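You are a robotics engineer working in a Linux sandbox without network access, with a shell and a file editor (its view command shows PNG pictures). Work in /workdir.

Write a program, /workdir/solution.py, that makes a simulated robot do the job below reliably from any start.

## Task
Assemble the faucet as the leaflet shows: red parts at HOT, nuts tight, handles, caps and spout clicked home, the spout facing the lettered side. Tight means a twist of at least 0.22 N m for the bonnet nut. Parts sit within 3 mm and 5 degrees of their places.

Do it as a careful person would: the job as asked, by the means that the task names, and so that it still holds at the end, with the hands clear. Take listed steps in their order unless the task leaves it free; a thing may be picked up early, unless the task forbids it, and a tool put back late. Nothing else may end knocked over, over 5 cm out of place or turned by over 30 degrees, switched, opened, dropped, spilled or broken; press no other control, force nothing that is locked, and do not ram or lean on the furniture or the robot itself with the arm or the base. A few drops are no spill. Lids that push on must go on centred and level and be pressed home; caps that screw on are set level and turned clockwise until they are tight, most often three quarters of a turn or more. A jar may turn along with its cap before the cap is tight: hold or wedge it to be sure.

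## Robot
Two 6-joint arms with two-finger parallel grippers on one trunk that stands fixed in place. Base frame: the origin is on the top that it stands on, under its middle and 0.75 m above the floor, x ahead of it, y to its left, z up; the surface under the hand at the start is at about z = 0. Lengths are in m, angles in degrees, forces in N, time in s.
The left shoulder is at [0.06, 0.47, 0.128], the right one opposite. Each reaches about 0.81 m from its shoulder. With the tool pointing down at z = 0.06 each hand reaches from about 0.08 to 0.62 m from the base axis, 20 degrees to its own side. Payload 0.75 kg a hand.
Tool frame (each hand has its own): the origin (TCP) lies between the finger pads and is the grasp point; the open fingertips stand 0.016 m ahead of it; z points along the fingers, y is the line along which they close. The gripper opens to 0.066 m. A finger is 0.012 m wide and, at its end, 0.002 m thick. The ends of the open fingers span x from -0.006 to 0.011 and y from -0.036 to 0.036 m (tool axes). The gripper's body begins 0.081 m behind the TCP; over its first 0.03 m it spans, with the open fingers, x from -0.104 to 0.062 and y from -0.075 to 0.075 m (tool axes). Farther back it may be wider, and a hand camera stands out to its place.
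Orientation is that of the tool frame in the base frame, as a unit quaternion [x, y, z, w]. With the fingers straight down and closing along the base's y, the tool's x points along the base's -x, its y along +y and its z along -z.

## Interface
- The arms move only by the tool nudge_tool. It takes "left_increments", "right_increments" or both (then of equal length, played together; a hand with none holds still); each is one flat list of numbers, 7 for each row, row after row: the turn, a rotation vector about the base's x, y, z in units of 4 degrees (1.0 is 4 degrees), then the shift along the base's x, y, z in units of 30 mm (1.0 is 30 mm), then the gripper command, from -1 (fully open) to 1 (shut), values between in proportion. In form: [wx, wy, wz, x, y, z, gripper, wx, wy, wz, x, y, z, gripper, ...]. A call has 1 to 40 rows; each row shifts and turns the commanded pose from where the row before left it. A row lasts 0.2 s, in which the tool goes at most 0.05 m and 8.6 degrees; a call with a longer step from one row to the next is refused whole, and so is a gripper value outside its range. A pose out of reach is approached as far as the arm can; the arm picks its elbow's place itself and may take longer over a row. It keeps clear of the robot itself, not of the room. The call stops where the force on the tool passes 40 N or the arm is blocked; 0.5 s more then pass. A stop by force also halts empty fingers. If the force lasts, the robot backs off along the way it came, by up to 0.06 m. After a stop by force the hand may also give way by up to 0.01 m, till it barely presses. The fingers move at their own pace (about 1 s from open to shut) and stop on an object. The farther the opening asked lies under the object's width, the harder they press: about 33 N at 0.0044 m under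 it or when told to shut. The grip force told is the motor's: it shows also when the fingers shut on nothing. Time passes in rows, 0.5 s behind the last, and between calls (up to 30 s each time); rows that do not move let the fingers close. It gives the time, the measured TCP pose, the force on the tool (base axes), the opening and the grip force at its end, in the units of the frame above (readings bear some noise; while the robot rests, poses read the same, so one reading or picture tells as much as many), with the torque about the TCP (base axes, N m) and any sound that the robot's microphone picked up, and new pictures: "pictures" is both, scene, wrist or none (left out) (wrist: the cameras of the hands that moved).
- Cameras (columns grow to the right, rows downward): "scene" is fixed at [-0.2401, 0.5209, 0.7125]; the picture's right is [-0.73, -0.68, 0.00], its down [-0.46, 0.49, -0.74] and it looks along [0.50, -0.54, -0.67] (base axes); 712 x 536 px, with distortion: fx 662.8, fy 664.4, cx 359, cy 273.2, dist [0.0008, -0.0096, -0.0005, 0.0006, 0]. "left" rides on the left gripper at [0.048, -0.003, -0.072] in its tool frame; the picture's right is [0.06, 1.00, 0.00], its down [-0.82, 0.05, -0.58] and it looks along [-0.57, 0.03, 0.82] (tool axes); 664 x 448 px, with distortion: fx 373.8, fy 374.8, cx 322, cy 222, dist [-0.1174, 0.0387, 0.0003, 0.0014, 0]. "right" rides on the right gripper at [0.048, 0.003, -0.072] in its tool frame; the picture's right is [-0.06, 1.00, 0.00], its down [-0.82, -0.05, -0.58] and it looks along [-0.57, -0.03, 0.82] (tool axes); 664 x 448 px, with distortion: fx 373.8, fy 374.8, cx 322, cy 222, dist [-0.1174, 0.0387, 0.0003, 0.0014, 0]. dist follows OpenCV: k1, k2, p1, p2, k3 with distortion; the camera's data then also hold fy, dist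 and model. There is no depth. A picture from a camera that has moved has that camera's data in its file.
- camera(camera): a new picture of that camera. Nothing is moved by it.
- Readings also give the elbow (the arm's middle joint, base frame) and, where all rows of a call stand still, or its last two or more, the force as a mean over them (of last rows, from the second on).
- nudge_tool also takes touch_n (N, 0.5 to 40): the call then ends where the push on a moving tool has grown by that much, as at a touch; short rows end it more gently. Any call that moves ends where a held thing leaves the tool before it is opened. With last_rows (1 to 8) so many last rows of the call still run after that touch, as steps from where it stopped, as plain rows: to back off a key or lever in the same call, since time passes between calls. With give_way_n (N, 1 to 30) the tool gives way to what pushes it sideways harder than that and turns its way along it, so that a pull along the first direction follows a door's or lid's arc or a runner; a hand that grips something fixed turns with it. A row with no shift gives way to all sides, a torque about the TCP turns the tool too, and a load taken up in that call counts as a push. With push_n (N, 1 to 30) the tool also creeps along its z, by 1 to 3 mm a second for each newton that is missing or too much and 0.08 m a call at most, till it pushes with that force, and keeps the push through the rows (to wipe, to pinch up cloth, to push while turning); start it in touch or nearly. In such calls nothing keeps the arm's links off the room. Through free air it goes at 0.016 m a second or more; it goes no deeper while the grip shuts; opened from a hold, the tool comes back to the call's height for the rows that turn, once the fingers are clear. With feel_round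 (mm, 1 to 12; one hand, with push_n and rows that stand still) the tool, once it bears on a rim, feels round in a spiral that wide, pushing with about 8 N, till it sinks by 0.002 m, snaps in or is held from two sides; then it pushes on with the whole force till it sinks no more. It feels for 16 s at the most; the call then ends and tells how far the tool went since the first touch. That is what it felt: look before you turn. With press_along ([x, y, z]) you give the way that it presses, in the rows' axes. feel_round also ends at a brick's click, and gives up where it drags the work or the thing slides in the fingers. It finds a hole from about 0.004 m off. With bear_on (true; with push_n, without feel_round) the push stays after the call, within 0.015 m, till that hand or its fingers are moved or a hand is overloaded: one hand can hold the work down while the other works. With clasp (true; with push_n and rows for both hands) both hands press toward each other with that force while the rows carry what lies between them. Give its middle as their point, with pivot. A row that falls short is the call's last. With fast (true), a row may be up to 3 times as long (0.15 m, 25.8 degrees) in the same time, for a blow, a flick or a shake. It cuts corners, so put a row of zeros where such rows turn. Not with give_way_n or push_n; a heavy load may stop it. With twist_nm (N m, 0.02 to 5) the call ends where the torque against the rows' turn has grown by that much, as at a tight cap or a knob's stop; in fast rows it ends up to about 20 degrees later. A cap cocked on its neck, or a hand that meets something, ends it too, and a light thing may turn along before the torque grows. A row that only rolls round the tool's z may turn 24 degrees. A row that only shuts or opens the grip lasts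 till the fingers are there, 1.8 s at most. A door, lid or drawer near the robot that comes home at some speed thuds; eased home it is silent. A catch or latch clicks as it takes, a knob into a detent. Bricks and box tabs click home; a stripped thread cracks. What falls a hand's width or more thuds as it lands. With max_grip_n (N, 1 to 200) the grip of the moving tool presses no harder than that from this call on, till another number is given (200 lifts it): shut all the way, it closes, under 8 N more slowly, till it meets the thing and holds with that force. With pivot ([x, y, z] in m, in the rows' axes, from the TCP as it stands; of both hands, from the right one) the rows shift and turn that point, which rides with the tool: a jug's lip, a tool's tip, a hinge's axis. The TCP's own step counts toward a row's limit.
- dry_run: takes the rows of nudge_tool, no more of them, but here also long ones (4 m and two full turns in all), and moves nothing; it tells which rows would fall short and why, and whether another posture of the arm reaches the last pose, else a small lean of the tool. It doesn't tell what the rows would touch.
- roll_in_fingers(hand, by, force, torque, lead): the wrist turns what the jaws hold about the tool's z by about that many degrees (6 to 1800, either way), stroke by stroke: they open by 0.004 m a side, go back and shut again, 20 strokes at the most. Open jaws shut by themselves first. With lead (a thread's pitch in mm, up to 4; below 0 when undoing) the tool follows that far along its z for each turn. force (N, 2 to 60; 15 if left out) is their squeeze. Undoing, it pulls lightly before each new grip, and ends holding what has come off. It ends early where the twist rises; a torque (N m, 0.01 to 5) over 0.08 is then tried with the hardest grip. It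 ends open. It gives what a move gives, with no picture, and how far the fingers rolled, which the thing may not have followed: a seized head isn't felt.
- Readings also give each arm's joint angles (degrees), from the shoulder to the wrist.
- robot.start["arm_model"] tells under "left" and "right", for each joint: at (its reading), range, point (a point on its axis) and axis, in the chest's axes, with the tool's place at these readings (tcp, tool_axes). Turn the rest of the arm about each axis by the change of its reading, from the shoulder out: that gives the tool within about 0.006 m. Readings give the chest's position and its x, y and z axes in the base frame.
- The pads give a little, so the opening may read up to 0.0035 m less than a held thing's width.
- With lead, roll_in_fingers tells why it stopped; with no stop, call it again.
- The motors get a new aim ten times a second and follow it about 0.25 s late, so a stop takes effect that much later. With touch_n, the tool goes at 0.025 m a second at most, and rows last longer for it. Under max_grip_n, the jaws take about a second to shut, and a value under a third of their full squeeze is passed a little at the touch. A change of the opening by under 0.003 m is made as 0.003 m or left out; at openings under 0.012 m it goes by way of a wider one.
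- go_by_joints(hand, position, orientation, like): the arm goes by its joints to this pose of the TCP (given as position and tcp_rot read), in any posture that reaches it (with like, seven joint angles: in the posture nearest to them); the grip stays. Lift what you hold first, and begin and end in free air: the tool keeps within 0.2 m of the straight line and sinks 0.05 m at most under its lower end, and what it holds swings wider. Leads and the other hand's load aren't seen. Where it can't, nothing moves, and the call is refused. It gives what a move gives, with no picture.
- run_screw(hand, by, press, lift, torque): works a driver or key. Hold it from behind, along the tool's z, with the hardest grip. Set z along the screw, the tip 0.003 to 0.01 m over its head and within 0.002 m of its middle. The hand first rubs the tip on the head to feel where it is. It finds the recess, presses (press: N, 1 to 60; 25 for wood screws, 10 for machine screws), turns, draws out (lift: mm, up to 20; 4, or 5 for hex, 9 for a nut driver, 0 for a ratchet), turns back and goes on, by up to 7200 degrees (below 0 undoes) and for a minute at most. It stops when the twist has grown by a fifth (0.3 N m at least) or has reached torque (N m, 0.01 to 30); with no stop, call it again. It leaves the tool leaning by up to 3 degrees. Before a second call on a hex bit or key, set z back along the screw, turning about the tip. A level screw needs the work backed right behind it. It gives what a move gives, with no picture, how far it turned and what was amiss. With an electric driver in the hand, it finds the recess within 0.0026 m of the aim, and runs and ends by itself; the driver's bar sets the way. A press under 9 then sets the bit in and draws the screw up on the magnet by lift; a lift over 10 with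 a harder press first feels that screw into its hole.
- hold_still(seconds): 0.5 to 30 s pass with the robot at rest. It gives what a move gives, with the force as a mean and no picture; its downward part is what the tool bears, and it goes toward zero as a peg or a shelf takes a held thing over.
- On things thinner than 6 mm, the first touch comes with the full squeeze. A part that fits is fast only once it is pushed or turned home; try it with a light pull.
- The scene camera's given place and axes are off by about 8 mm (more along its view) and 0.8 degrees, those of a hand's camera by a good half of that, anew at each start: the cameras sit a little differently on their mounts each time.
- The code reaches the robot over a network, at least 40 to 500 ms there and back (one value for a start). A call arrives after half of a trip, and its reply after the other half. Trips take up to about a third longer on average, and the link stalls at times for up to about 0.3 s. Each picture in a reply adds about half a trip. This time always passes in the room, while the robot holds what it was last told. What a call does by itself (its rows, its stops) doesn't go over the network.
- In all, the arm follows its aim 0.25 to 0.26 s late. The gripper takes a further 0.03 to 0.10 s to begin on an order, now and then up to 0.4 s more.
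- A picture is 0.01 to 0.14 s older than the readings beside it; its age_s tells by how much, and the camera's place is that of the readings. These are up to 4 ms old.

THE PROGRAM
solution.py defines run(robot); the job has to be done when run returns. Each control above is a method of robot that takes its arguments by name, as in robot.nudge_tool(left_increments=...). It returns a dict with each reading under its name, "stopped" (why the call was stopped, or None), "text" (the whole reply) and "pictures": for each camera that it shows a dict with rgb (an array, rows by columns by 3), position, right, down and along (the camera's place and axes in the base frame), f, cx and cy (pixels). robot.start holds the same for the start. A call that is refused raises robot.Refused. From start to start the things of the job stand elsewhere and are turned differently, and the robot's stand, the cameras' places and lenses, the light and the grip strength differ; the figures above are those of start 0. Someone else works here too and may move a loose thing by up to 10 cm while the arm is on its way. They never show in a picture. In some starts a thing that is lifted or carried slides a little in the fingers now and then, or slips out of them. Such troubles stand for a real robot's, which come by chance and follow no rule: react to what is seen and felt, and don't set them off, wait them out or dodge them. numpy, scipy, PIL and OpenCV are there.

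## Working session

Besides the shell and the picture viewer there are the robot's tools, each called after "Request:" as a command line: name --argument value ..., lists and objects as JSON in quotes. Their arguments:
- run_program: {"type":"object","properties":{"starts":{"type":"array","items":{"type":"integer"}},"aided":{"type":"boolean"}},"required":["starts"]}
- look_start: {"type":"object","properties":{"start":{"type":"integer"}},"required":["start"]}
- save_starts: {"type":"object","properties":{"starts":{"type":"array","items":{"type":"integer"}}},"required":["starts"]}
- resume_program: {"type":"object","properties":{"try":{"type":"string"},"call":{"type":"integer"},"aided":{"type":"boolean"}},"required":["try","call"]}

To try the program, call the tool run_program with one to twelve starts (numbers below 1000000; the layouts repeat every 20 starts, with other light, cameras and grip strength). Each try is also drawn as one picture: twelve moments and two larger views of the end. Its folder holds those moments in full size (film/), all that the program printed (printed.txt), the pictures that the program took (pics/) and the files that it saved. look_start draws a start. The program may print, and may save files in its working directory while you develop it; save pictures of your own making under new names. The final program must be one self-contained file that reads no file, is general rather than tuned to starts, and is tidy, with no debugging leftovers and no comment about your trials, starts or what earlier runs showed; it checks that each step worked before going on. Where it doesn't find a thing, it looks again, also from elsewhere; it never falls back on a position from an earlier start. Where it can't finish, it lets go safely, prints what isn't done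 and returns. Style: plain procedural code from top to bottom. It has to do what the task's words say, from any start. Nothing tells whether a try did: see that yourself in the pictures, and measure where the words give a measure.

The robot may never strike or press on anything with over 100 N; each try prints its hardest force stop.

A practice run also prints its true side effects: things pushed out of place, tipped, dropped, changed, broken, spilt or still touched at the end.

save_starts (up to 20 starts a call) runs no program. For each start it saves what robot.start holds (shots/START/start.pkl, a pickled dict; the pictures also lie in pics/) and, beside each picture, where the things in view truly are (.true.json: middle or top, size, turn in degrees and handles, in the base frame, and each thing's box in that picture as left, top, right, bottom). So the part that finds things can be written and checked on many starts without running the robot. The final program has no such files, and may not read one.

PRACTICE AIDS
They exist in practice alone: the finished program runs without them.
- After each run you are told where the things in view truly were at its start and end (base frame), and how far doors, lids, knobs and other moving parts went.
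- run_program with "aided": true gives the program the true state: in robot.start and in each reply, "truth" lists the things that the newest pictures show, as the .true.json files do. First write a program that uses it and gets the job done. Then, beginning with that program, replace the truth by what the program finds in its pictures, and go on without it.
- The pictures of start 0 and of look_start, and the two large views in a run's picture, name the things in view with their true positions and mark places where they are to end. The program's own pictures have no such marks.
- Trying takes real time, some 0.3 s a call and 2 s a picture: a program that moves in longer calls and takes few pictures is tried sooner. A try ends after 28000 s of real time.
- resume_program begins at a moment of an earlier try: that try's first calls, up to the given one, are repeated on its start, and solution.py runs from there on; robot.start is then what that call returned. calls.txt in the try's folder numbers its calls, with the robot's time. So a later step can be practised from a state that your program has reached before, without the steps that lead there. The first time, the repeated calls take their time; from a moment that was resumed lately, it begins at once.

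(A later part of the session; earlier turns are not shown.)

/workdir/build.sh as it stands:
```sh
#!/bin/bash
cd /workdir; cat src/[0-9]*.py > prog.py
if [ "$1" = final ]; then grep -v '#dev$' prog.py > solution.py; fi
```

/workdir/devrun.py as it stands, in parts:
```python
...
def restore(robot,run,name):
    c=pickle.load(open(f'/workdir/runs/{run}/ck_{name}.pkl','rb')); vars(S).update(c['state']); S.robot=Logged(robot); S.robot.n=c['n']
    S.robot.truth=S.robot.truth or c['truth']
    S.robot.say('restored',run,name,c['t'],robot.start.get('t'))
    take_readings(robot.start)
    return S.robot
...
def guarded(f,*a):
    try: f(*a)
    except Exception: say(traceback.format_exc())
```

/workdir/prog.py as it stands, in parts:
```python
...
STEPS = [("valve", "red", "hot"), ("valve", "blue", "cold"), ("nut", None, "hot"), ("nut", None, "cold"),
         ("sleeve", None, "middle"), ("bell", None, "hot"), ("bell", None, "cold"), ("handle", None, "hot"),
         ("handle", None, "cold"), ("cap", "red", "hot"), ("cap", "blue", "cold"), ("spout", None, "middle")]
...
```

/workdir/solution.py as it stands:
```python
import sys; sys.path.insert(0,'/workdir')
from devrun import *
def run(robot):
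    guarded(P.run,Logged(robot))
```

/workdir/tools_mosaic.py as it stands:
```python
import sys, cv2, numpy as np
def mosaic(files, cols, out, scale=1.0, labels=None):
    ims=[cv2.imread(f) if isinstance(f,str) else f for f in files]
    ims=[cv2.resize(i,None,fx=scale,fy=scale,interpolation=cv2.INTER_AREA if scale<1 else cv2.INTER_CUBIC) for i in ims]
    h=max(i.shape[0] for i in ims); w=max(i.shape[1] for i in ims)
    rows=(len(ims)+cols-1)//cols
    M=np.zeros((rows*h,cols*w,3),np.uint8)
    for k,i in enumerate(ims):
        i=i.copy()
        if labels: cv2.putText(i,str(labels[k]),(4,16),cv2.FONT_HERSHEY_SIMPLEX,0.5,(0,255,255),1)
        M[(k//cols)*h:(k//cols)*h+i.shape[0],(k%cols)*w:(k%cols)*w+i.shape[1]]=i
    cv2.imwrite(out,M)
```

```bash
cd /workdir && cat src/90_main.py; cat devrun.py ev.py tmp/hb.py
```

```text
# ---------------------------------------------------------------- the job

STEPS = [("valve", "red", "hot"), ("valve", "blue", "cold"), ("nut", None, "hot"), ("nut", None, "cold"),
         ("sleeve", None, "middle"), ("bell", None, "hot"), ("bell", None, "cold"), ("handle", None, "hot"),
         ("handle", None, "cold"), ("cap", "red", "hot"), ("cap", "blue", "cold"), ("spout", None, "middle")]
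NEAR = ((-0.11, 0.28, 0), (0.03, 0.28, 0), (0.16, 0.26, 0), (0.03, 0.13, -90), (0.03, 0.27, -90), (0.02, 0.41, -90))
WIDE = ((-0.12, 0.05, 0), (0.1, 0.05, 0), (-0.12, 0.12, -90), (0.14, 0.12, -90), (0.17, 0.3, -60), (0.1, 0.46, 0), (0.1, 0.44, 60))


def survey(targets):
    """Pictures of the table from above; each target is x, y and yaw in the body's frame, mirrored for the right hand."""
    views = []
    for hand in HANDS:
        park(other_hand(hand))
        S.arm[hand].opening = OPEN
        views += [look_at(hand, apply(S.body, [x, y * SIDE[hand], 0]), yaw * SIDE[hand], 0.36) for x, y, yaw in targets]
    return [view for view in views if view is not None]


def first_look():
    """Calibrate, and find the boards, the leaflet and the parts."""
    calibrate()
    S.scenery = [solid(S.body @ pose([0, 0, 0.11]), [0.5, 0.6, 0.11]), solid(S.body @ pose([0.4, 0, 0.14]), [0.18, 0.4, 0.14])]
    views = survey(NEAR)
    for view in views:
        calibrate_body(place_camera(view))
    refine_calibration()
    views = [place_camera(view) for view in views]
    find_scenery(views)
    find_parts(views)
    say(calib_str()); say("missing", missing())  #dev
    search_far()


def look_round(point):
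    """Pictures of a place from three sides."""
    hand = "left" if point[1] > 0 else "right"
    park(other_hand(hand))
    S.arm[hand].opening = OPEN
    bearing = heading(point - S.arm[hand].points[1])
    return [view for view in (look_at(hand, point, bearing + turn, 0.3) for turn in (-55, 0, 55)) if view is not None]


def examine(point, near, radius):
    """Look at a place for missing parts that lie within this radius of any of the near points."""
    views = look_round(point)
    places = [place for place in odd_places(views) if np.linalg.norm(near - place[1], axis=1).min() < radius]
    fits = fits_at(places, (True, False)) + standing_spout(views)
    for part in fits:
        part.strayed = True
    say("examine", (point * 1e3).round(), [(name_of(f), round(f.score, 2), round(f.share, 2), (middle(f) * 1e3).round(), round(angle(f.pose[:3, 2], UP)), pose_truth(f)) for f in fits[:3]])  #dev
    for view in views: shot("examine", view, [outline(view, f.kind, f.colour, f.pose) for f in fits[:1]])  #dev
    adopt(fits, 0.5)


def examine_boss(kind, colour, boss):
    """Look whether a falling part has caught on its boss."""
    home = seat_pose(kind, boss)
    views = look_round(home[:3, 3] + 0.02 * UP)
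    if views and any(see_body(view) for view in views):
        rolls = [spin(UP, yaw) for yaw in range(0, 360, 10)] if kind == "spout" else attitudes(kind, True)
        poses = [seat_pose(kind, boss) @ pose(height * MM * UP, R) for height in range(0, int(WAY_IN[kind][0]) + 5, 4) for R in rolls]
        ranked = scan(views, lambda eye: part_edges(kind, colour, eye), poses, square_grid(0.009, 0.003), 2)
        part = best_fit(kind, colour, leading(ranked, 5), views, (8, 6, 4, 3, 3, 2))
        say("on boss", name_of(part), round(part.share, 2), dpose(home, part.pose), pose_truth(part))  #dev
        for view in views: shot("boss", view, [outline(view, kind, colour, part.pose)])  #dev
        S.parts += [part] * bool(part.share > SURE[kind])


def search_near(kind, colour, boss):
    """Look for lost parts where the table has changed, round the place where one was last seen, and on the boss."""
    changes, done, last = changed_places(), [], S.last_seen * [1, 1, 0]
    say("changes", (np.array(changes) * 1e3).round().tolist())  #dev
    for point in changes:
        if len(done) < 5 and missing() and all(np.linalg.norm(point - other) > 0.07 for other in done):
            examine(point, np.array(changes), 0.045)
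            done.append(point)
    if missing():
        examine(last, last[None], 0.13)
    if (kind, colour) in missing() and np.linalg.norm((seat_pose(kind, boss)[:3, 3] - last)[:2]) < 0.07:
        examine_boss(kind, colour, boss)
    S.last_seen = None


def search_far():
    """Look over the whole table for the missing parts, and closely at whatever may be one."""
    for targets in (NEAR, WIDE):
        if missing():
            views = survey(targets)
            for guess in sorted(fits_at(odd_places(views), (True, False)) + standing_spout(views), key=likelihood)[:-6:-1]:
                if guess.score > 0.35 and (guess.kind, guess.colour) in missing():
                    examine(middle(guess), middle(guess)[None], 0.035)
    say("after search missing", missing())  #dev


def locate(kind, colour, boss):
    """The loose parts of this kind; what has gone astray is looked for first."""
    if S.last_seen is not None:
        search_near(kind, colour, boss)
    for _ in range(3):
        if not loose(kind, colour):
            search_far()
        if loose(kind, colour):
            return loose(kind, colour)
        S.phantoms = []
    raise Hopeless("no %s is to be seen" % kind)


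def loose(kind, colour):
    return [part for part in S.parts if (part.kind, part.colour, part.boss) == (kind, colour, None)]


def next_move(parts, boss):
    """The best move for one of these parts; if all are hemmed in, one that takes a neighbour out of the way."""
    neighbours = [other for other in S.parts if other.boss is None and other.kind != "spout"
                  and 0 < min(np.linalg.norm(middle(other) - middle(part)) for part in parts) < 0.085]
    neighbours.sort(key=lambda other: min(np.linalg.norm(middle(other) - middle(part)) for part in parts))
    for group, goal in [(parts, boss)] + [([other], None) for other in neighbours]:
        moves = [move for move in (plan(part, goal) for part in group) if move is not None]
        if moves:
            return min(moves, key=lambda move: move.cost)
    for part in parts:
        forget(part, doubted=True)
    raise Trouble("no hand can take the %s as it lies" % name_of(parts[0]))


def fetch(kind, colour, boss):
    """Get a part into a hand that can mount it, putting it down and taking it anew as often as that needs.

    Gives the hand and the place to seat it in; a spout may be seated askew, to be turned afterwards."""
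    leeway = 1.0
    for _ in range(12):
        move = next_move(locate(kind, colour, boss), boss)
        part = move.part
        say("PLAN", name_of(part), boss, move.hand, round(move.cost, 1), "tilt", round(angle((part.pose @ move.grasp)[:3, 2], -UP)), "at", (part.pose[:3, 3] * 1e3).round(), "to", None if move.stop is None else (move.stop[:3, 3] * 1e3).round())  #dev
        if not approach(part, move, leeway):
            leeway = min(leeway + 0.7, 3.0)
            continue
        leeway = 1.0
        take(part, move)
        if move.stop is None:
            return move.hand, shifted(seat_pose(kind, boss), 0.005 * (kind == "nut") * UP)
        if kind == "spout" and move.stop[2, 2] > 0.9:
            return move.hand, move.stop
        put_down(move.hand, move.stop)
    raise Trouble("the %s cannot be brought to hand" % kind)


def note_table():
    """Keep a picture of the table, so that what moves later can be told."""
    S.before = scene_view()


def mount(kind, colour, boss):
    """Do one step of the leaflet, or what is left of it, and check it."""
    part = next((part for part in S.parts if (part.kind, part.boss) == (kind, boss)), None)
    if part is None:
        hand, place = fetch(kind, colour, boss)
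        part = S.arm[hand].held
        seat(hand, place, CLICKS.get(kind, 6))
        part.boss = boss
    if kind == "nut":
        tighten(part)
    height, lean, turn = measure(part)
    if kind in ("handle", "cap") and not part.clicked and height < 0.007 and abs(turn) < 4:
        press(part)
        height, lean, turn = measure(part)
    for _ in range(5 * (kind == "spout")):
        if height < 0.012 and (abs(turn) > 3 or not part.clicked):
            swivel(part)
            height, lean, turn = measure(part)
    if kind == "spout" and part.clicked and abs(turn) > 4:
        raise Trouble("the spout does not face the lettered side")
    say("RESULT", name_of(part), boss, part.clicked, round(height * 1e3, 1), round(lean, 1), round(turn, 1))  #dev
    if not part.clicked and (height > 0.0025 or lean > 4.5 or kind in CLICKS):
        for _ in range(2 * (kind == "nut")):
            roll(part, max(height / MM, 3), -1)
        part.boss = None
        raise Trouble("the %s does not sit right" % name_of(part))
    part.done = True


def recover():
    """After trouble: bring the hands into free air, and set down what they still hold."""
    S.spoilt, S.attempt = S.spoilt + S.attempt, []
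    for hand, arm in S.arm.items():
        part = arm.held
        if clearance(hand, arm.q, obstacles(hand)) < 0.01:
            relax(hand)
            draw_back(hand)
        if part is None:
            arm.opening = OPEN
            continue
        part.pose = tool_pose(hand) @ arm.grip
        if part.kind == "spout":
            stands = (seat_pose("spout", "middle"), shifted(S.holder, 0.009 * UP))
            seat(hand, best_turn(hand, [T @ pose([0, 0, 0], spin(UP, yaw)) for T in stands for yaw in range(0, 360, 15)]), 6)
        else:
            places = [pose(point) for point in spots(part, 6) + roomy_spots(part, 6)]
            set_down(hand, best_turn(hand, places + lying(part), tippings(part.kind)), 0.03)
            forget(part)


def release():
    """Lower what a hand still holds until it touches, and let go."""
    for hand, arm in S.arm.items():
        while arm.held is not None:
            T = tool_pose(hand)
            if glide(hand, shifted(T, -0.03 * UP), 0.004, contact=True, touch_n=4)["stopped"] or T[2, 3] < 0.03:
                let_go(hand)


def attempt(action, *arguments):
    """Try an action; gives the trouble that it ran into, if any."""
    try:
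        action(*arguments)
    except (Trouble, S.robot.Refused) as trouble:
        say("TROUBLE", trouble, where())  #dev
        return trouble
    return None


def insist(action, *arguments):
    """Try an action until it works, recovering in between; gives the last trouble if it never does."""
    S.spoilt = []
    trouble = attempt(action, *arguments)
    for _ in range(10):
        if trouble is not None and not isinstance(trouble, Hopeless):
            trouble = attempt(recover) or attempt(action, *arguments)
    return trouble


def clear_away():
    """Leave both hands empty, open and well away from the work."""
    for hand in HANDS:
        S.arm[hand].opening = OPEN if S.arm[hand].held is None else 0.0
        park(hand)


def run(robot):
    begin(robot)
    trouble, left = insist(first_look), STEPS
    checkpoint("found")  #dev
    work(left, trouble)  #dev
def work(left, trouble=None):  #dev
    while left and trouble is None:
        trouble = insist(note_table) or insist(mount, *left[0])
        if trouble is None:
            left = left[1:]
            checkpoint("step%d" % (len(STEPS) - len(left)))  #dev
    if left:
        if insist(recover) is not None:
            attempt(release)
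        print("Stopped, because %s. Not done: %s." % (trouble, ", ".join("%s (%s)" % (kind, boss) for kind, _, boss in left)))
    insist(clear_away)
    say("END", len(left))  #dev
"""dev harness: logging wrapper + checkpoints"""
import sys,os,pickle,time,copy,traceback
sys.path.insert(0,'/workdir')
import numpy as np
import prog as P
from prog import *
np.set_printoptions(precision=2,suppress=True,linewidth=170)
class Logged:
    def __init__(s,robot):
        s.robot=robot; s.start=robot.start; s.Refused=robot.Refused; s.n=0; s.truth=robot.start.get('truth'); s.tag=''
        os.makedirs('rec',exist_ok=True); s.f=open('log.pkl','wb'); s.txt=open('dev.txt','w'); s.last=robot.start; s.all={}
        s.rec('start',{},robot.start)
    def say(s,*a):
        print(f'[{s.n} t{s.last.get("t",0):.0f}]',*a,file=s.txt,flush=True)
    def rec(s,name,kw,r):
        d={k:v for k,v in r.items() if k!='pictures'}; d.update(call=name,kw=kw,n=s.n,tag=s.tag)
        if 't' in r: s.last=r
        if r.get('truth'): s.truth=r['truth']
        if r.get('pictures'):
            extra={}
            if hasattr(S,'arm'): extra=dict(errors={h:a.error.copy() for h,a in S.arm.items()},body=getattr(S,'body',None))
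            base=d if 't' in r else dict({k:v for k,v in s.last.items() if k!='pictures'},**d)
            pickle.dump(dict(base,pictures=r['pictures'],**extra),open(f'rec/{s.n:04d}.pkl','wb'))
        pickle.dump(d,s.f); s.f.flush()
        if name!='start' and (r.get('stopped') or r.get('heard')):
            s.say('   >>',name,str(r.get('stopped'))[:90],r.get('heard'))
    def __getattr__(s,name):
        f=getattr(s.robot,name)
        def call(**kw):
            r=f(**kw); s.n+=1; s.rec(name,kw,r); return r
        return call
def checkpoint(name):
    r=S.robot; d={k:v for k,v in vars(S).items() if k not in('robot','reply')}
    if 'calibration' in d: d['calibration']=[]
    pickle.dump(dict(state=d,n=r.n,t=r.last['t'],truth=r.truth),open(f'ck_{name}.pkl','wb')); r.say('CHECKPOINT',name,r.n)
def restore(robot,run,name):
    c=pickle.load(open(f'/workdir/runs/{run}/ck_{name}.pkl','rb')); vars(S).update(c['state']); S.robot=Logged(robot); S.robot.n=c['n']
    S.robot.truth=S.robot.truth or c['truth']
    S.robot.say('restored',run,name,c['t'],robot.start.get('t'))
    take_readings(robot.start)
    return S.robot
def things(name,r=None):
    return [t for t in (r or S.robot.truth) if t['name']==name]
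def calib_str():
    return ' | '.join(f"{h[0]} {np.degrees(a.error[:6]).round(1)} {(a.error[6:9]*1e3).round(1)} {np.degrees(a.error[9:]).round(1)}" for h,a in S.arm.items())+f" body {(S.body[:2,3]*1e3).round(1)} {heading(S.body[:3,0]):.2f}"
def err(hand,T):
    d=difference(T,tool_pose(hand)); return np.r_[d[:3]*1e3,np.degrees(d[3:])].round(2)
def readlog(run):
    out=[]
    with open(f'/workdir/runs/{run}/log.pkl','rb') as f:
        while True:
            try: out.append(pickle.load(f))
            except EOFError: return out
KIND={'hot valve':('valve','red'),'cold valve':('valve','blue'),'bonnet nut':('nut',None),'bell cover':('bell',None),'spout sleeve':('sleeve',None),'cross handle':('handle',None),'hot index cap':('cap','red'),'cold index cap':('cap','blue'),'gooseneck spout':('spout',None)}
def gauge(truth):
    """transform taking true base coords to calibrated coords, from the body"""
    b=things('faucet body',truth)[0]; return S.body@inverse(pose([*b['centre'][:2],0],spin(UP,b['yaw']+90)))
def truth_parts(truth,G=np.eye(4)):
    out=[]
    for t in truth:
        if t['name'] in KIND and 'size' in t:
            k,c=KIND[t['name']]; c0=np.array(t['centre'])
            if k=='spout':
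                R=spin(UP,t['yaw']-90); T=pose(c0-R@[0.0465,0,0.095],R)
            else:
                R=spin(UP,t['yaw'])@spin([0,1,0],t['tilt']); T=pose(c0-R[:,2]*t['size'][2]/2,R)
            p=new_part(k,G@T,c); p.truth=t; p.centre=apply(G,c0); out.append(p)
    return out
def truth_leaflet(truth):
    L=things('faucet leaflet',truth)
    if not L: return [solid(S.body@pose([0.38,0,0.1]),[0.2,0.33,0.17])]
    L=L[0]; F=pose([*L['centre'][:2],0],spin(UP,L['yaw']+90))@pose([-0.0965,0,0],spin([0,1,0],17))
    return [solid(F@pose([0.05,0,0.14]),[0.05,0.21,0.14])]
def ft(hand):
    r=S.reply; return f"F{np.round(r[hand+'_contact_force'],1)} M{np.round(r[hand+'_ft_torque'],2)} w{r[hand+'_grip_width']*1e3:.1f} g{r[hand+'_grip_force']}"
def dpose(A,B):
    d=difference(A,B); return np.r_[d[:3]*1e3,np.degrees(d[3:])].round(2)
def find(kind,colour=None,k=0): return [p for p in S.parts if p.kind==kind and p.colour==colour][k]
def snap(name,v,pts=(),gamma=.8): cv2.imwrite(name+'.png',show(v,pts,gamma=gamma))
def show(v,pts=(),gamma=1):
    im=(255*cv2.cvtColor(v.lab,cv2.COLOR_Lab2BGR).clip(0,1)**gamma).astype(np.uint8)
    for k,Q in enumerate(pts):
        for u,w in Q:
            if abs(u)<3000 and abs(w)<3000: cv2.circle(im,(int(round(u)),int(round(w))),1,((0,255,0),(255,0,255),(255,255,0))[k%3],-1)
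    return im[::-1,::-1].copy()
def outline(v,kind,colour,T): return project(v,apply(T,part_edges(kind,colour,apply(inverse(T),v.camera[:3,3]))[:,:3]))
def held_outline(v,hand):
    a=S.arm[hand]; return outline(v,a.held.kind,a.held.colour,v.tool@a.grip)
def body_outline(v): return project(v,apply(S.body,body_edges(apply(inverse(S.body),v.camera[:3,3]))[:,:3]))
def say(*a): S.robot.say(*a)
def shot(name,v,pts=()):
    os.makedirs('shots',exist_ok=True); cv2.imwrite(f'shots/{S.robot.n:04d}_{len(os.listdir("shots")):03d}_{name}.jpg',show(v,pts,gamma=.8))
def true_of(part,near):
    T=S.robot.truth
    if not T or not things('faucet body',T): return None
    c=[q for q in truth_parts(T,gauge(T)) if (q.kind,q.colour)==(part.kind,part.colour)]
    return min(c,key=lambda q:np.linalg.norm(q.centre-near)) if c else None
def centre_of(kind,T): return apply(T,[0.0465,0,0.095]) if kind=='spout' else apply(T,STACKS[kind][-1][2]/2*MM*UP)
def held_truth(hand,G):
    p=S.arm[hand].held; T=tool_pose(hand)@G; c=centre_of(p.kind,T); q=true_of(p,c)
    return '' if q is None else f"TRUTH d{((q.centre-c)*1e3).round(1)} tilt {q.truth['tilt']} vs {angle(T[:3,2],UP):.0f}"
def seat_truth(p):
    c=centre_of(p.kind,seat_pose(p.kind,p.boss)); q=true_of(p,c)
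    return '' if q is None else f"TRUTH d{((q.centre-c)*1e3).round(1)} tilt {q.truth['tilt']} yaw {q.truth['yaw']-things('faucet body')[0]['yaw']}"
def pose_truth(p):
    c=centre_of(p.kind,p.pose); q=true_of(p,c)
    return '' if q is None else f"TRUTH d{((q.centre-c)*1e3).round(1)} tilt {q.truth['tilt']}"
def where():
    tb=sys.exc_info()[2]; loc=[]
    for fr,_ in traceback.walk_tb(tb): loc.append((fr.f_code.co_name,{k:v for k,v in fr.f_locals.items() if isinstance(v,(str,float,int,np.ndarray)) or k in('part','move')}))
    d={k:v for k,v in vars(S).items() if k not in('robot','reply')}; d['calibration']=[]
    pickle.dump(dict(state=d,n=S.robot.n,t=S.robot.last['t'],truth=S.robot.truth,frames=loc),open(f'ck_tr{S.robot.n}.pkl','wb'))
    return ' < '.join(f.name for f in traceback.extract_tb(sys.exc_info()[2])[::-1][:6])
for _n in 'where pose_truth say shot err ft dpose outline held_outline body_outline checkpoint calib_str held_truth seat_truth'.split(): setattr(P,_n,globals()[_n])
def guarded(f,*a):
    try: f(*a)
    except Exception: say(traceback.format_exc())
from offline import *
import copy,devrun
from devrun import gauge,centre_of,true_of,dpose
for _n in 'say shot'.split(): setattr(P,_n,lambda *a:None)
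for _n in 'where pose_truth err ft dpose outline held_outline body_outline checkpoint calib_str held_truth seat_truth'.split(): setattr(P,_n,lambda *a:'')
SH=build_shapes()
def events(run,name): return [dict(e,run=run) for e in pickle.load(open(f'/workdir/replay/{run}/events.pkl','rb')) if e['name']==name]
def enter(e):
    st=copy.deepcopy(e['state']); args=st.pop('args'); vars(S).update(st); S.shapes=SH; S.robot=SimpleNamespace(truth=e['truth'],n=e['n'])
    V=[]
    for n,h,q,w in e['views']:
        pic=pickle.load(open(f"/workdir/runs/{e['run']}/rec/{n:04d}.pkl",'rb'))['pictures'][h]
        a=S.arm[h]; keep=a.q,a.width; a.q,a.width=q,w; v=make_view(h,pic); a.q,a.width=keep; v.rgb=pic['rgb']; v.n=n; V.append(v)
    return args,V
from ev import *
import sys,os
def cand(hand,view,first):
    arm=S.arm[hand]; kind,colour=arm.held.kind,arm.held.colour
    frame=pose(PINCH,swing(UP,-view.tool[2,:3]*[1,0,1]))
    inner=SimpleNamespace(**vars(view)); inner.camera=inverse(frame)@camera_mount(hand)
    start=inverse(frame)@first; centre=inverse(start)[:3,3]
    firm=new_part(kind,start,colour); firm.share=fit_part(firm,[inner],(12,8,5,3,3),[2*MM,.3*MM,.7*MM,.02,.03,.05],centre)
    poses=[pose([0,0,z],spin([0,1,0],t))@start for z in(-.003,0,.003,.006,.009) for t in(-36,-24,-12,-6,0,6,12,24,36)]
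    fits=[firm]
    for _,T in scan([inner],lambda eye:part_edges(kind,colour,eye),poses,np.outer(np.arange(-2,3),[1.2*MM,0,0]),4)[:4]:
        f=new_part(kind,T,colour); f.share=fit_part(f,[inner],(12,8,5,3,3),[1.2*MM,.3*MM,3*MM,.02,.15,.1],centre); fits.append(f)
    out=[]
    for f in fits:
        d=difference(start@pose(centre),f.pose@pose(centre)); out.append(dict(grip=frame@f.pose,ev=f.evidence,share=f.share,tried=f.tried,d=np.r_[d[:3]*1e3,np.degrees(d[3:])]))
    return out
res=[]
for run in os.environ['L'].split():
    last=None
    for e in events(run,'see_held'):
        (hand,_),(v,)=enter(e); arm=S.arm[hand]; p=arm.held
        new=last is None or not np.allclose(last,p.pose); last=p.pose
        if new: first=arm.first_grip.copy(); k=0
        k+=1
        q=true_of(p,centre_of(p.kind,v.tool@first))
        if q is None: continue
        C=cand(hand,v,first)
        try: see_held(hand,v)
        except Trouble: pass
        def score(G):
            T=v.tool@G; return np.r_[(v.tool[:3,:3].T@(centre_of(p.kind,T)-q.centre))*1e3,angle(T[:3,2],UP)-q.truth['tilt']]
        for c in C: c['err']=score(c['grip'])
        res.append(dict(run=run,n=e['n'],kind=p.kind,k=k,C=C,old=score(arm.grip),first=score(first)))
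pickle.dump(res,open(os.environ['O'],'wb'))
```

```bash
cd /workdir && ps aux | grep -v grep | grep -E "python|go.py" | head; ls replay; cat replay/go.py; cat replay/out1.txt replay/out2.txt
```

```text
026_start22
026_start24
026_start26
026_start27
026_start28
026_start29
026_start30
026_start31
026_start34
026_start35
026_start36
026_start38
029_start31
029_start43
029_start47
029_start50
029_start59
go.py
old
out.txt
out1.txt
out2.txt
import sys,os,pickle,copy
run=sys.argv[1]; os.makedirs(f'/workdir/replay/{run}',exist_ok=True); os.chdir(f'/workdir/replay/{run}')
sys.path.insert(0,'/workdir/replay/old'); import prog as P
sys.path.append('/workdir'); import devrun as D
from prog import *; run=sys.argv[1]
class Refused(Exception): pass
L=D.readlog(run)
def reply(n):
    d=dict(L[n]); f=f'/workdir/runs/{run}/rec/{n:04d}.pkl'
    d['pictures']=pickle.load(open(f,'rb'))['pictures'] if os.path.exists(f) else {}
    return d
class Fake:
    Refused=Refused
    def __init__(s): s.start=reply(0); s.n=0; s.truth=s.start.get('truth'); s.last=s.start
    def say(s,*a): pass
    def __getattr__(s,name):
        def call(**kw):
            s.n+=1; d=reply(s.n)
            k=[k for k in kw if 'increments' in k]
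            if d['call']!=name or (k and (len(kw[k[0]])!=len(d['kw'].get(k[0],[])) or np.abs(np.array(kw[k[0]])-d['kw'][k[0]]).max()>0.02)): raise SystemExit(f'{run} diverged at {s.n}')
            if d.get('truth'): s.truth=d['truth']
            s.last=d; return d
        return call
P.shot=lambda *a:None; P.checkpoint=lambda *a:None; P.where=lambda:''
out=[]
mk=P.make_view
def make_view(h,p):
    v=mk(h,p); v.n=S.robot.n; return v
P.make_view=make_view
def hook(name):
    f=getattr(P,name)
    def g(*a):
        st=copy.deepcopy({k:v for k,v in vars(S).items() if k not in('robot','reply','calibration','shapes')}|{'args':[x if not hasattr(x,'lab') and not (isinstance(x,list) and x and hasattr(x[0],'lab')) else None for x in a]})
        vs=[v for x in a for v in (x if isinstance(x,list) else [x]) if hasattr(v,'lab')]
        out.append(dict(name=name,n=S.robot.n,state=st,views=[(v.n,v.hand,v.q,v.width) for v in vs],truth=S.robot.truth))
        return f(*a)
    setattr(P,name,g)
for n in('see_held','refit','find_parts'): hook(n)
try: P.run(Fake())
finally: pickle.dump(out,open('events.pkl','wb')); print(run,len(out),S.robot.n,len(L),flush=True)
029_start47 60 1477 1478
029_start43 81 1270 1271
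029_start50 51 933 934
```

```bash
cd /workdir && sleep 100; cat replay/out1.txt replay/out2.txt; grep CHECKPOINT runs/029_start59/dev.txt | tail -2;  grep CHECKPOINT runs/029_start46/dev.txt | tail -2; ls runs/029_start59 | head -40; cat tmp/helds.py; cat sum.sh
```

```text
029_start47 60 1477 1478
029_start43 81 1270 1271
029_start50 51 933 934
029_start31 46 957 958
[1005 t1702] CHECKPOINT step10 1005
[1045 t1756] CHECKPOINT step11 1045
[832 t1455] CHECKPOINT step11 832
[930 t1596] CHECKPOINT step12 930
calls.txt
ck_found.pkl
ck_step1.pkl
ck_step10.pkl
ck_step11.pkl
ck_step2.pkl
ck_step3.pkl
ck_step4.pkl
ck_step5.pkl
ck_step6.pkl
ck_step7.pkl
ck_step8.pkl
ck_step9.pkl
ck_tr1114.pkl
ck_tr1116.pkl
ck_tr1118.pkl
ck_tr1453.pkl
ck_tr1587.pkl
ck_tr1892.pkl
ck_tr840.pkl
dev.txt
film
film.png
log.pkl
pics
printed.txt
rec
shots
solution.py
import re,glob,os,numpy as np
from devrun import *
def nums(s): return np.array([float(x) for x in re.findall(r'-?\d+\.?\d*(?:e-?\d+)?',s)])
rows=[]
for d in sorted(sum([glob.glob(f'runs/{r}_*') for r in os.environ['R'].split()],[])):
    L={r['n']:r for r in readlog(d[5:])}; lines=open(d+'/dev.txt').read().split('\n')
    for ln in lines:
        m=re.match(r'\[(\d+) t\d+\] (.*)',ln)
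        if not m: continue
        n,t=int(m[1]),m[2].strip()
        if t.startswith('PLAN'):
            w=t.split(); kind=w[2] if w[1] in('red','blue') else w[1]; hand='left' if ' left ' in t else 'right'; acc=np.zeros(6); cur=dict(run=d[-2:],n=n,kind=kind,ev=[]); 
        elif t.startswith('shut'): rows.append(cur)
        elif t.startswith('held'):
            tr=re.search(r'TRUTH d\[([^\]]*)\] tilt (\d+) vs (\d+)',t)
            if not tr: continue
            dp=nums(t[t.index('['):t.index(']')]); tot=acc+dp
            if 'LOOSE' in t: acc=tot
            R=Rotation.from_quat(L[n][hand+'_tcp_rot']).as_matrix(); yaw=heading(np.cross(R[:,1],UP)); pitch=np.degrees(np.arcsin(R[:,2]@spin(UP,yaw)[:,0]))
            h=spin(UP,-yaw)@nums(tr[1]); cur['ev'].append((h[0]-tot[0],h[2]-tot[2],h[0],h[2],'LOOSE' in t,pitch,int(tr[2]),int(tr[3]),n))
for k in ['valve','nut','sleeve','bell','handle','cap','spout']:
    E=np.array([e for r in rows if r['kind']==k for e in r['ev']],float); F=E[E[:,4]==0]
    print(k,len(E),'kin',np.median(E[:,:2],0).round(1),(1.5*np.median(np.abs(E[:,:2]-np.median(E[:,:2],0)),0)).round(1),'firm',np.median(F[:,2:4],0).round(1),(1.5*np.median(np.abs(F[:,2:4]-np.median(F[:,2:4],0)),0)).round(1))
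    for r in rows:
        if r['kind']==k and any(abs(e[0])>2.3 or abs(e[1])>2.3 or e[4] for e in r['ev']): print('   ',r['run'],r['ev'][0][8],' | '.join(f"p{e[5]:.0f} kin {e[0]:.1f} {e[1]:.1f} vis {e[2]:.1f} {e[3]:.1f}{' L'*e[4]} t{e[6]}/{e[7]}" for e in r['ev'][:3]))
#!/bin/bash
# summary of a batch: ./sum.sh 025 [pattern]
for d in runs/$1_*; do echo "== $d"; grep -E "${2:-TROUBLE|RESULT|STUCK|LOOSE|END|Traceback|Error|missing|>>}" $d/dev.txt | grep -v "changed by as much\|rose to the torque\|None snap" | sed 's/  */ /g; s/\[ /[/g' | cut -c1-${3:-170}; done
```

```bash
cd /workdir && cat > solution_resume.py <<'EOF'
import sys; sys.path.insert(0,'/workdir')
from devrun import *
RUN,CK=open('/workdir/tmp/resume.txt').read().split()
def run(robot):
    restore(robot,RUN,CK)
    guarded(P.work,STEPS[int(CK[4:]):])
EOF
echo "029_start59 step11" > tmp/resume.txt; cp solution_resume.py solution.py; ./build.sh; sed -n 1040,1047p runs/029_start59/calls.txt | cut -c1-150
(L="029_start47 029_start43 029_start50 029_start31" O=tmp/hb29.pkl python3 - < tmp/hb.py > tmp/hb29.txt 2>&1 &)
```

```text
1040 1748.0 s nudge_tool
1041 1749.2 s nudge_tool
1042 1751.3 s nudge_tool
1043 1752.2 s nudge_tool
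1044 1755.6 s nudge_tool
1045 1756.5 s nudge_tool
1046 1760.4 s nudge_tool
1047 1760.6 s camera
```

Request:
resume_program --try "029_start59" --call 1045 --aided true

```text
start 59: the program ran to its end; ended at 1929 s after 110 calls; force stops 0; side effects: none; picture: runs/030_start59/film.png
truly, at the start (base frame, m): faucet body middle [0.31, 0.03, 0.04], turned -90.0 degrees; hot valve middle [0.444, 0.344, 0.035], turned 85.0 degrees; bell cover middle [0.4, 0.25, 0.026], turned -120.0 degrees; cold valve middle [0.227, 0.335, 0.035], turned 100.0 degrees; bell cover middle [0.487, 0.287, 0.023], turned 82.0 degrees; spout sleeve middle [0.407, -0.37, 0.02], turned 37.0 degrees; bonnet nut middle [0.315, 0.219, 0.016], turned 139.0 degrees; cross handle middle [0.346, -0.196, 0.021], turned -90.0 degrees; hot index cap middle [0.185, -0.264, 0.007], turned 100.0 degrees; bonnet nut middle [0.341, 0.41, 0.016], turned 164.0 degrees; cross handle middle [0.346, -0.291, 0.021], turned -90.0 degrees; cold index cap middle [0.225, -0.159, 0.015], turned 139.0 degrees; gooseneck spout middle [0.436, -0.241, 0.104], turned 0.0 degrees; faucet valve board middle [0.345, 0.32, 0.004], turned -90.0 degrees; faucet trim board middle [0.346, -0.266, 0.015], turned -90.0 degrees
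truly, at the end (base frame, m): faucet body middle [0.308, 0.03, 0.04], turned -90.0 degrees; bell cover middle [0.307, 0.132, 0.074], turned -170.0 degrees; bell cover middle [0.309, -0.072, 0.074], turned 18.0 degrees; spout sleeve middle [0.308, 0.03, 0.068], turned 32.0 degrees; cross handle middle [0.307, 0.132, 0.109], turned 0.0 degrees; hot index cap middle [0.307, 0.132, 0.125], turned -90.0 degrees; cross handle middle [0.308, -0.071, 0.109], turned -90.0 degrees; cold index cap middle [0.308, -0.071, 0.125], turned 115.0 degrees; gooseneck spout middle [0.344, 0.002, 0.155], turned 52.0 degrees; faucet valve board middle [0.345, 0.32, 0.004], turned -90.0 degrees; faucet trim board middle [0.346, -0.266, 0.015], turned -90.0 degrees
```

```bash
cd /workdir && cat runs/030_start59/dev.txt | cut -c1-220; cat runs/030_start59/printed.txt; cat tmp/hb29.txt
```

```text
[1045 t1756] restored 029_start59 step11 1756.5 1756.5
[1047 t1760] PLAN spout middle right 28.3 tilt 40 at [ 440. -190.   10.] to [313.  31.  60.]
[1051 t1777] refit spout 0.64 [ 0.09  0.38  0.02  0.19 -0.42  1.87] tilt 3 TRUTH d[0.3 1.5 0.8] tilt 3
[1059 t1786] at grasp [-0.93  0.37  0.15  0.07  0.32  0.27] F[-0.3 -0.3 -1.3] M[-0.03  0.02 -0.03] w35.6 g0.2
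[1060 t1787] shut [-0.06  0.33  1.78  0.32  0.05  0.12] F[ 0.3 -0.4 -0.6] M[-0.07  0.04 -0.07] w16.2 g33.4
[1062 t1789] held 0.69 firm [-0.64  0.12  0.38  0.55  0.57  0.03] [40, 24, 27, 25, 28] F[ 0.5 -0.4 -4.1] M[0.12 0.   0.07] w16.1 g33.0 TRUTH d[-0.2  2.1  1.1] tilt 2 vs 2
[1064 t1795] held 0.75 LOOSE [0.07 0.11 5.64 0.03 0.47 3.06] [16, 22, 25, 6, 24] F[-0.2  0.1 -0.9] M[-0.03  0.07 -0.04] w16.1 g32.9 TRUTH d[1.3 1.8 0.7] tilt 1 vs 1
[1064 t1795] body 0.77 65 marks 49 49 [ 0.31  0.32  0.02  0.03  0.   -0.08]
[1079 t1810]    sink 0 [ 1.  -0.5 20.7] [ 0.79 -0.08  0.21] F[-1.3 -3.2 -2.2] M[0.07 0.06 0.01] w16.1 g33.0
[1080 t1811]    sink 0 [ 0.5 -0.4 18. ] [0.53 0.06 0.43] F[-1.5 -3.6  0.9] M[-0.17  0.09 -0.01] w16.1 g33.1
[1081 t1812]    sink 0 [ 0.7  0.  17.8] [ 0.54 -0.11  0.19] F[-2.6 -4.   3.4] M[-0.06  0.19 -0.01] w16.1 g32.8
[1082 t1813]    sink 0 [-0.4 -0.4 11.1] [-0.15  0.23  0.5 ] F[ 0.1 -0.8 -0.6] M[ 0.1  -0.07 -0.01] w16.1 g32.9
[1083 t1814]    sink 0 [-0.4 -0.2  8.5] [-0.28  0.38  0.39] F[-1.1  0.  -0.2] M[-0.06  0.13 -0.04] w16.1 g32.5
[1084 t1815]    sink 0 [-0.1 -0.6  5.2] [-0.44  0.43  0.19] F[-0.4 -1.5 -0.8] M[0.24 0.06 0.08] w16.1 g33.6
[1085 t1815]    sink 0 [-0.  -0.7  2.1] [-0.71  0.53  0.15] F[ 0.2 -0.4 -0.5] M[0.12 0.11 0.01] w16.1 g33.3
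[1086 t1816]    sink 0 [-0.2 -0.7  1.3] [-0.86  0.59  0.54] F[-1.7 -3.7  1. ] M[ 0.17 -0.06  0.01] w16.1 g33.0
[1087 t1817]    sink 0 [-0.2 -0.4  1.2] [-0.86  0.62  0.53] F[-1.1 -3.6  3.4] M[-0.07  0.07 -0.03] w16.1 g32.8
[1088 t1818]    sink 0 [ 0.  -0.3  1.2] [-0.88  0.45  0.41] F[-1.6 -3.3  4.3] M[0.06 0.   0.07] w16.1 g33.0
[1089 t1819]    sink 7 [-0.  -0.4  1. ] [-0.89  0.52  0.37] F[0.4 0.6 9.7] M[ 0.12  0.01 -0.01] w16.1 g33.2
[1090 t1820]    sink 13 [-0.1 -0.6  0.8] [-0.89  0.58  0.43] F[ 0.2  2.9 13.6] M[ 0.17 -0.03 -0.03] w16.1 g33.0
[1091 t1821]    sink 17 [-0.1 -0.5  0.7] [-0.82  0.63  0.23] F[ 1.   1.2 14.1] M[ 0.29 -0.13 -0.01] w16.1 g33.1
[1092 t1822]    >> nudge_tool None snap
[1092 t1822]    sink 17 [-0.7 -1.5 -0.5] [-1.07  0.7   0.32] F[-1.  -1.3 20. ] M[ 0.17  0.05 -0.01] w16.2 g32.7
[1099 t1832] body 0.84 176 marks 64 79 [ 0.19 -0.23  0.01  0.01  0.01  0.17]
[1099 t1832] measure spout 0.7 [ -0.28  -0.2   -0.11  -0.23  -0.29 142.22] [173, 121, 123, 55, 10, 3] TRUTH d[ 83.7 -27.5  -0.1] tilt 0 yaw 142.0
[1099 t1832] SWIVEL left 5.3 -142 -142 [0.   0.   0.09] 30
[1104 t1851] refit spout 0.47 [ 2.99  1.1  -1.46  0.1  -0.88 -0.65] tilt 1 TRUTH d[-0.3  0.2  0.9] tilt 0
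[1112 t1859] at grasp [-0.33 -0.44  2.94  0.24 -0.03  0.17] F[ 0.   0.4 -2.4] M[-0.08  0.01 -0.01] w36.1 g0.0
[1113 t1860] shut [-0.08 -0.71  3.92  0.12 -0.16  0.06] F[ 2.4 -2.6 -3.4] M[ 0.1  -0.11 -0.01] w16.1 g33.3
[1114 t1862]    turned -12 [ 0.04 -0.38  0.13 -0.36 -0.14  0.59] F[ 0.6 -3.5  0.6] M[0.09 0.04 0.2 ] w16.2 g33.2
[1115 t1864]    turned -24 [ 0.17 -0.82  0.09 -0.29 -0.16 -0.2 ] F[ 1.  -4.8  0.1] M[ 0.12 -0.04  0.17] w16.2 g32.8
[1116 t1865]    turned -35 [-0.29 -0.93  0.35 -0.07 -0.16  0.01] F[ 1.4 -7.1  0.1] M[0.07 0.03 0.18] w16.2 g33.2
[1117 t1867]    turned -47 [-1.36 -0.27  0.36  0.03  0.13 -0.11] F[ 0.6 -6.   0.4] M[0.08 0.02 0.17] w16.2 g33.6
[1118 t1868]    turned -59 [-1.17 -0.28  0.4  -0.2   0.15  0.08] F[ 0.4 -5.3  0.5] M[0.07 0.13 0.14] w16.2 g32.7
[1119 t1870]    turned -71 [-1.45  0.24  0.53 -0.15 -0.15 -0.32] F[-0.4 -4.2  0.5] M[-0.13  0.01  0.09] w16.2 g32.9
[1120 t1871]    turned -83 [-0.54 -0.97  0.46  0.21  0.14  0.07] F[-6.2  4.8  2.2] M[-0.12 -0.01  0.13] w16.2 g32.9
[1121 t1872]    turned -94 [-0.72 -1.91  0.32  0.04  0.06  0.35] F[-4.8  0.7  0.9] M[-0.1   0.    0.18] w16.2 g33.3
[1122 t1874]    turned -106 [-0.4  -0.4   0.23 -0.04  0.17 -0.29] F[-5.   0.4  1. ] M[-0.07 -0.02  0.19] w16.2 g33.2
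[1123 t1876]    turned -118 [ 0.23  1.    0.24 -0.22  0.09 -0.08] F[-4.2  1.1  0.3] M[-0.05 -0.04  0.16] w16.2 g33.0
[1124 t1877]    turned -130 [ 0.58  1.17  0.07  0.02 -0.23  0.14] F[-4.9  3.4  0.8] M[-0.03  0.05  0.14] w16.2 g32.7
[1125 t1879]    turned -142 [ 1.29  0.7  -0.38  0.01 -0.   -0.05] F[-5.7  3.8  1.6] M[-0.04 -0.03  0.16] w16.2 g33.2
[1125 t1879]    settled [ 1.29  0.7  -0.38  0.01 -0.   -0.05] F[-5.7  3.8  1.6] M[-0.04 -0.03  0.16] w16.2 g33.2
[1132 t1888] body 0.64 171 marks 50 79 [ 0.03 -0.87  0.02 -0.01  0.01 -0.33]
[1132 t1888] measure spout 0.53 [-0.58  1.47  0.9  -0.06  0.14  6.29] [66, 72, 62, -38, -34, -22] TRUTH d[ 83.5 -28.   -0.1] tilt 0 yaw 142.0
[1132 t1888] SWIVEL left 2.9 -6 -6 [0.   0.   0.07] 40
[1136 t1900] refit spout 0.6 [ -0.07  -0.87  -1.48   0.1   -0.25 -14.11] tilt 0 TRUTH d[ 83.9 -34.9   0.6] tilt 0
[1145 t1910] at grasp [-1.53  0.61 -0.32 -0.24  0.11 -0.25] F[ 0.4 -0.8  1.6] M[-0.02 -0.06  0.  ] w36.1 g0.1
[1146 t1911] shut [ 0.7   1.78 -1.11 -0.01  0.15  0.32] F[ 2.1 -0.8  1.3] M[-0.15 -0.08  0.08] w16.1 g32.8
[1147 t1913]    turned 8 [-0.11 -0.94  0.01  0.22 -0.14 -0.22] F[ 2.3 -2.5 -1.7] M[ 0.03  0.18 -0.24] w16.2 g33.2
[1147 t1913]    settled [-0.11 -0.94  0.01  0.22 -0.14 -0.22] F[ 2.3 -2.5 -1.7] M[ 0.03  0.18 -0.24] w16.2 g33.2
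[1154 t1925] body 0.83 136 marks 57 60 [-0.05  0.42 -0.   -0.   -0.    0.37]
[1154 t1925] measure spout 0.45 [-0.61  0.75  0.35 -0.03  0.4  -0.88] [43, 41, 35, -28, -46, -36] TRUTH d[ 82.7 -27.5  -0.1] tilt 0 yaw 142.0
[1154 t1925] RESULT spout middle True 0.3 0.4 -0.9
[1154 t1925] CHECKPOINT step12 1154
[1155 t1929] END 0
```

View /workdir/runs/030_start59/film.png

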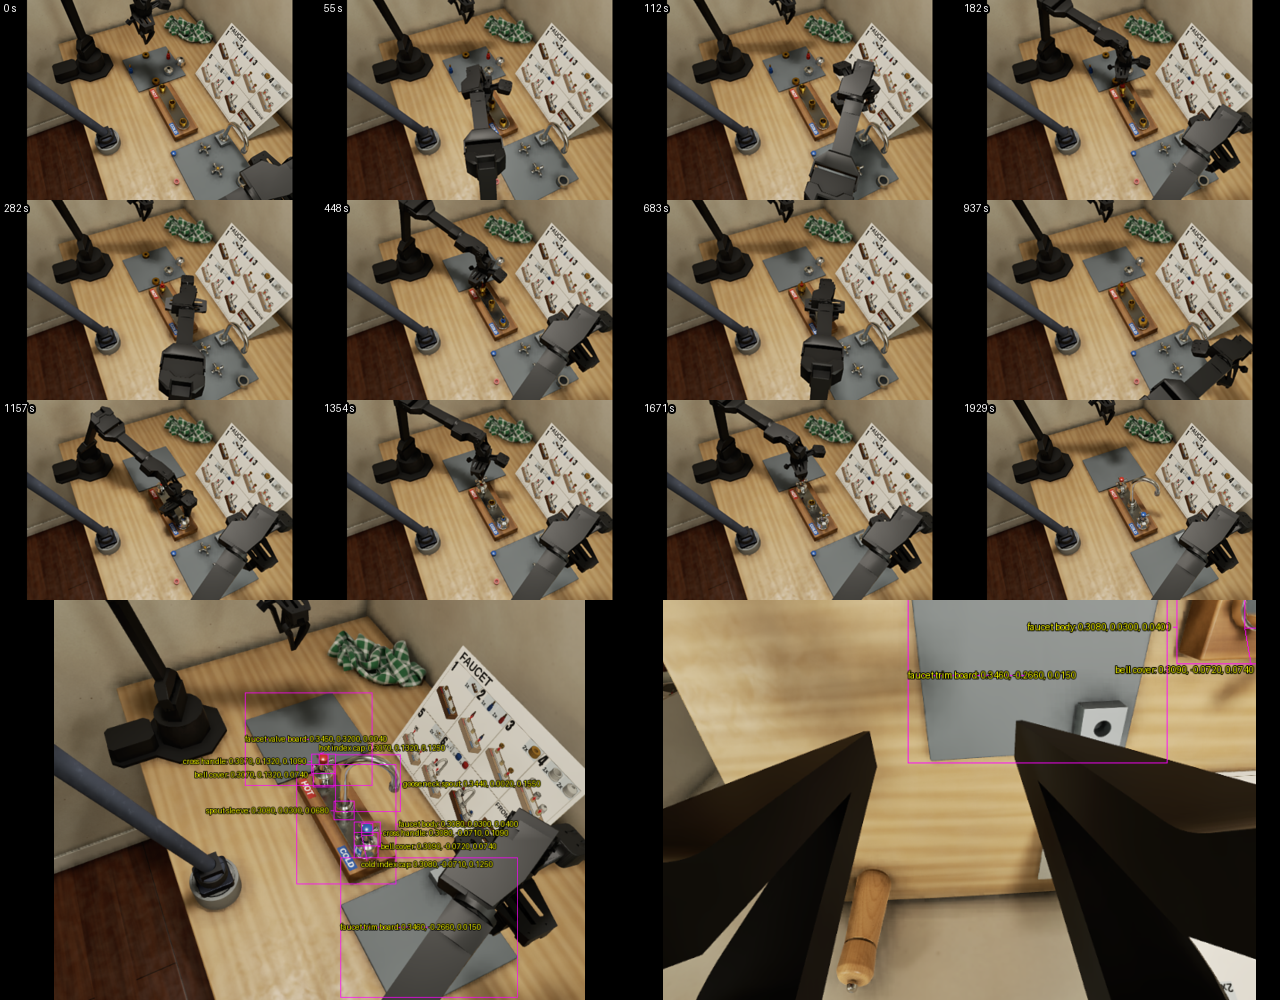

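```bash
cd /workdir && grep -H -E "measure spout" runs/02[3-9]_*/dev.txt | sed 's/  */ /g; s/\[ /[/g; s/runs\///; s/dev.txt//' | cut -c1-190; ls runs/030_start59/shots; cat m.sh
```

```text
025_start0/:[1299 t2167] measure spout 0.67 [-0.09 -0.17 0.98 -0.49 -0.02 1.19] [140, 142, 140, 138, 100, 72] TRUTH d[-0.5 0.2 0. ] tilt 0 yaw 0.0
025_start5/:[1264 t2279] measure spout 0.68 [0.08 -0.43 1.07 -0.24 -2.11 0.5 ] [135, 102, 98, 67, -4, -35] TRUTH d[-2.8 0.4 0. ] tilt 2 yaw 0.0
025_start5/:[1301 t2330] measure spout 0.64 [-0.11 -0.03 0.1 -0.14 0.54 -0.31] [137, 140, 131, 126, 48, 33] TRUTH d[0.2 1.3 0. ] tilt 0 yaw -2.0
026_start22/:[1052 t1766] measure spout 0.59 [-0.34 0.08 -0.66 -0.09 0.72 0.56] [113, 123, 88, 93, 87, 92] TRUTH d[0.4 -0.7 -0. ] tilt 0 yaw 0.0
026_start26/:[1666 t2933] measure spout 0.54 [-0.51 1.11 0.19 0.24 0.18 -2.22] [76, 84, 80, 31, -23, -34] TRUTH d[0.4 0.8 0. ] tilt 0 yaw -2.0
026_start27/:[1122 t1780] measure spout 0.7 [-0.26 -0.96 0.24 -0.08 -0.37 1.71] [162, 131, 120, -6, -26, -29] TRUTH d[0.5 -2. 0. ] tilt 0 yaw 3.0
026_start29/:[1173 t2146] measure spout 0.61 [-0.09 0.02 2.93 -0. 0.63 1.23] [129, 131, 139, 106, 91, 47] TRUTH d[0.4 -0.8 -0. ] tilt 0 yaw 1.0
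026_start38/:[1468 t2392] measure spout 0.71 [0.14 -0.6 0.81 -0.21 -2.28 -0.11] [156, 155, 161, 162, 59, 21] TRUTH d[-2.6 -0.3 0. ] tilt 2 yaw 0.0
026_start38/:[1554 t2488] measure spout 0.65 [-0.62 1.17 0.57 0.2 0.17 0.86] [122, 134, 139, 70, 22, 5] TRUTH d[0.4 -1.2 -0. ] tilt 0 yaw 1.0
027_start36/:[1082 t1849] measure spout 0.67 [0.05 -0.29 -1.47 -0.11 0.25 0.43] [145, 154, 88, 59, 41, 51] TRUTH d[0.4 -0.4 -0. ] tilt 0 yaw 0.0
029_start31/:[956 t1730] measure spout 0.68 [-0.08 0.19 0.14 0.1 0.26 0.8 ] [163, 167, 132, 113, 57, 44] TRUTH d[-0.5 -0.8 0. ] tilt 0 yaw 1.0
029_start43/:[1269 t2425] measure spout 0.7 [-0.49 -0.32 0.08 -0.07 -0.15 -1.54] [129, 129, 132, 129, 65, 53] TRUTH d[0.5 0.2 0. ] tilt 0 yaw -1.0
029_start46/:[930 t1596] measure spout 0.67 [-0.25 -0.04 0.75 0.7 0.39 -1.04] [149, 143, 92, 75, -2, -23] TRUTH d[0.4 0.6 -0. ] tilt 0 yaw 0.0
029_start47/:[1476 t2362] measure spout 0.66 [-0.65 -1.11 -0.18 -0.3 -0.48 1.79] [140, 94, 24, -5, 0, -18] TRUTH d[0.5 -2. 0. ] tilt 0 yaw 3.0
029_start50/:[932 t1656] measure spout 0.63 [-0.64 0. 0.33 0.39 0.4 -0.39] [107, 112, 108, 95, 23, 10] TRUTH d[0.5 0.2 -0. ] tilt 0 yaw 0.0
1051_000_refit.jpg
1051_001_refit.jpg
1062_002_held.jpg
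1064_003_held.jpg
1064_004_hover.jpg
1099_005_measure.jpg
1099_006_measure.jpg
1104_007_refit.jpg
1104_008_refit.jpg
1132_009_measure.jpg
1132_010_measure.jpg
1136_011_refit.jpg
1136_012_refit.jpg
1154_013_measure.jpg
1154_014_measure.jpg
#!/bin/bash
# ./m.sh cols scale run:file ...
python3 - "$@" <<'PY'
import sys,glob
sys.path.insert(0,'/workdir')
from tools_mosaic import mosaic
fs=[];lb=[]
for a in sys.argv[3:]:
    r,p=a.split(':'); g=sorted(glob.glob(f'/workdir/runs/{r}/{p}' if '/' in p or p.endswith('png') else f'/workdir/runs/{r}/shots/{p}*')); fs+=g; lb+=[r[4:]+' '+x.split('/')[-1][:16] for x in g]
mosaic(fs,int(sys.argv[1]),'/workdir/tmp/a.png',float(sys.argv[2]),lb)
PY
```

```bash
cd /workdir && ./m.sh 3 0.6 030_start59:1099 030_start59:1104 030_start59:1132 030_start59:1136 030_start59:1154_013
```

```text
(no output)
```

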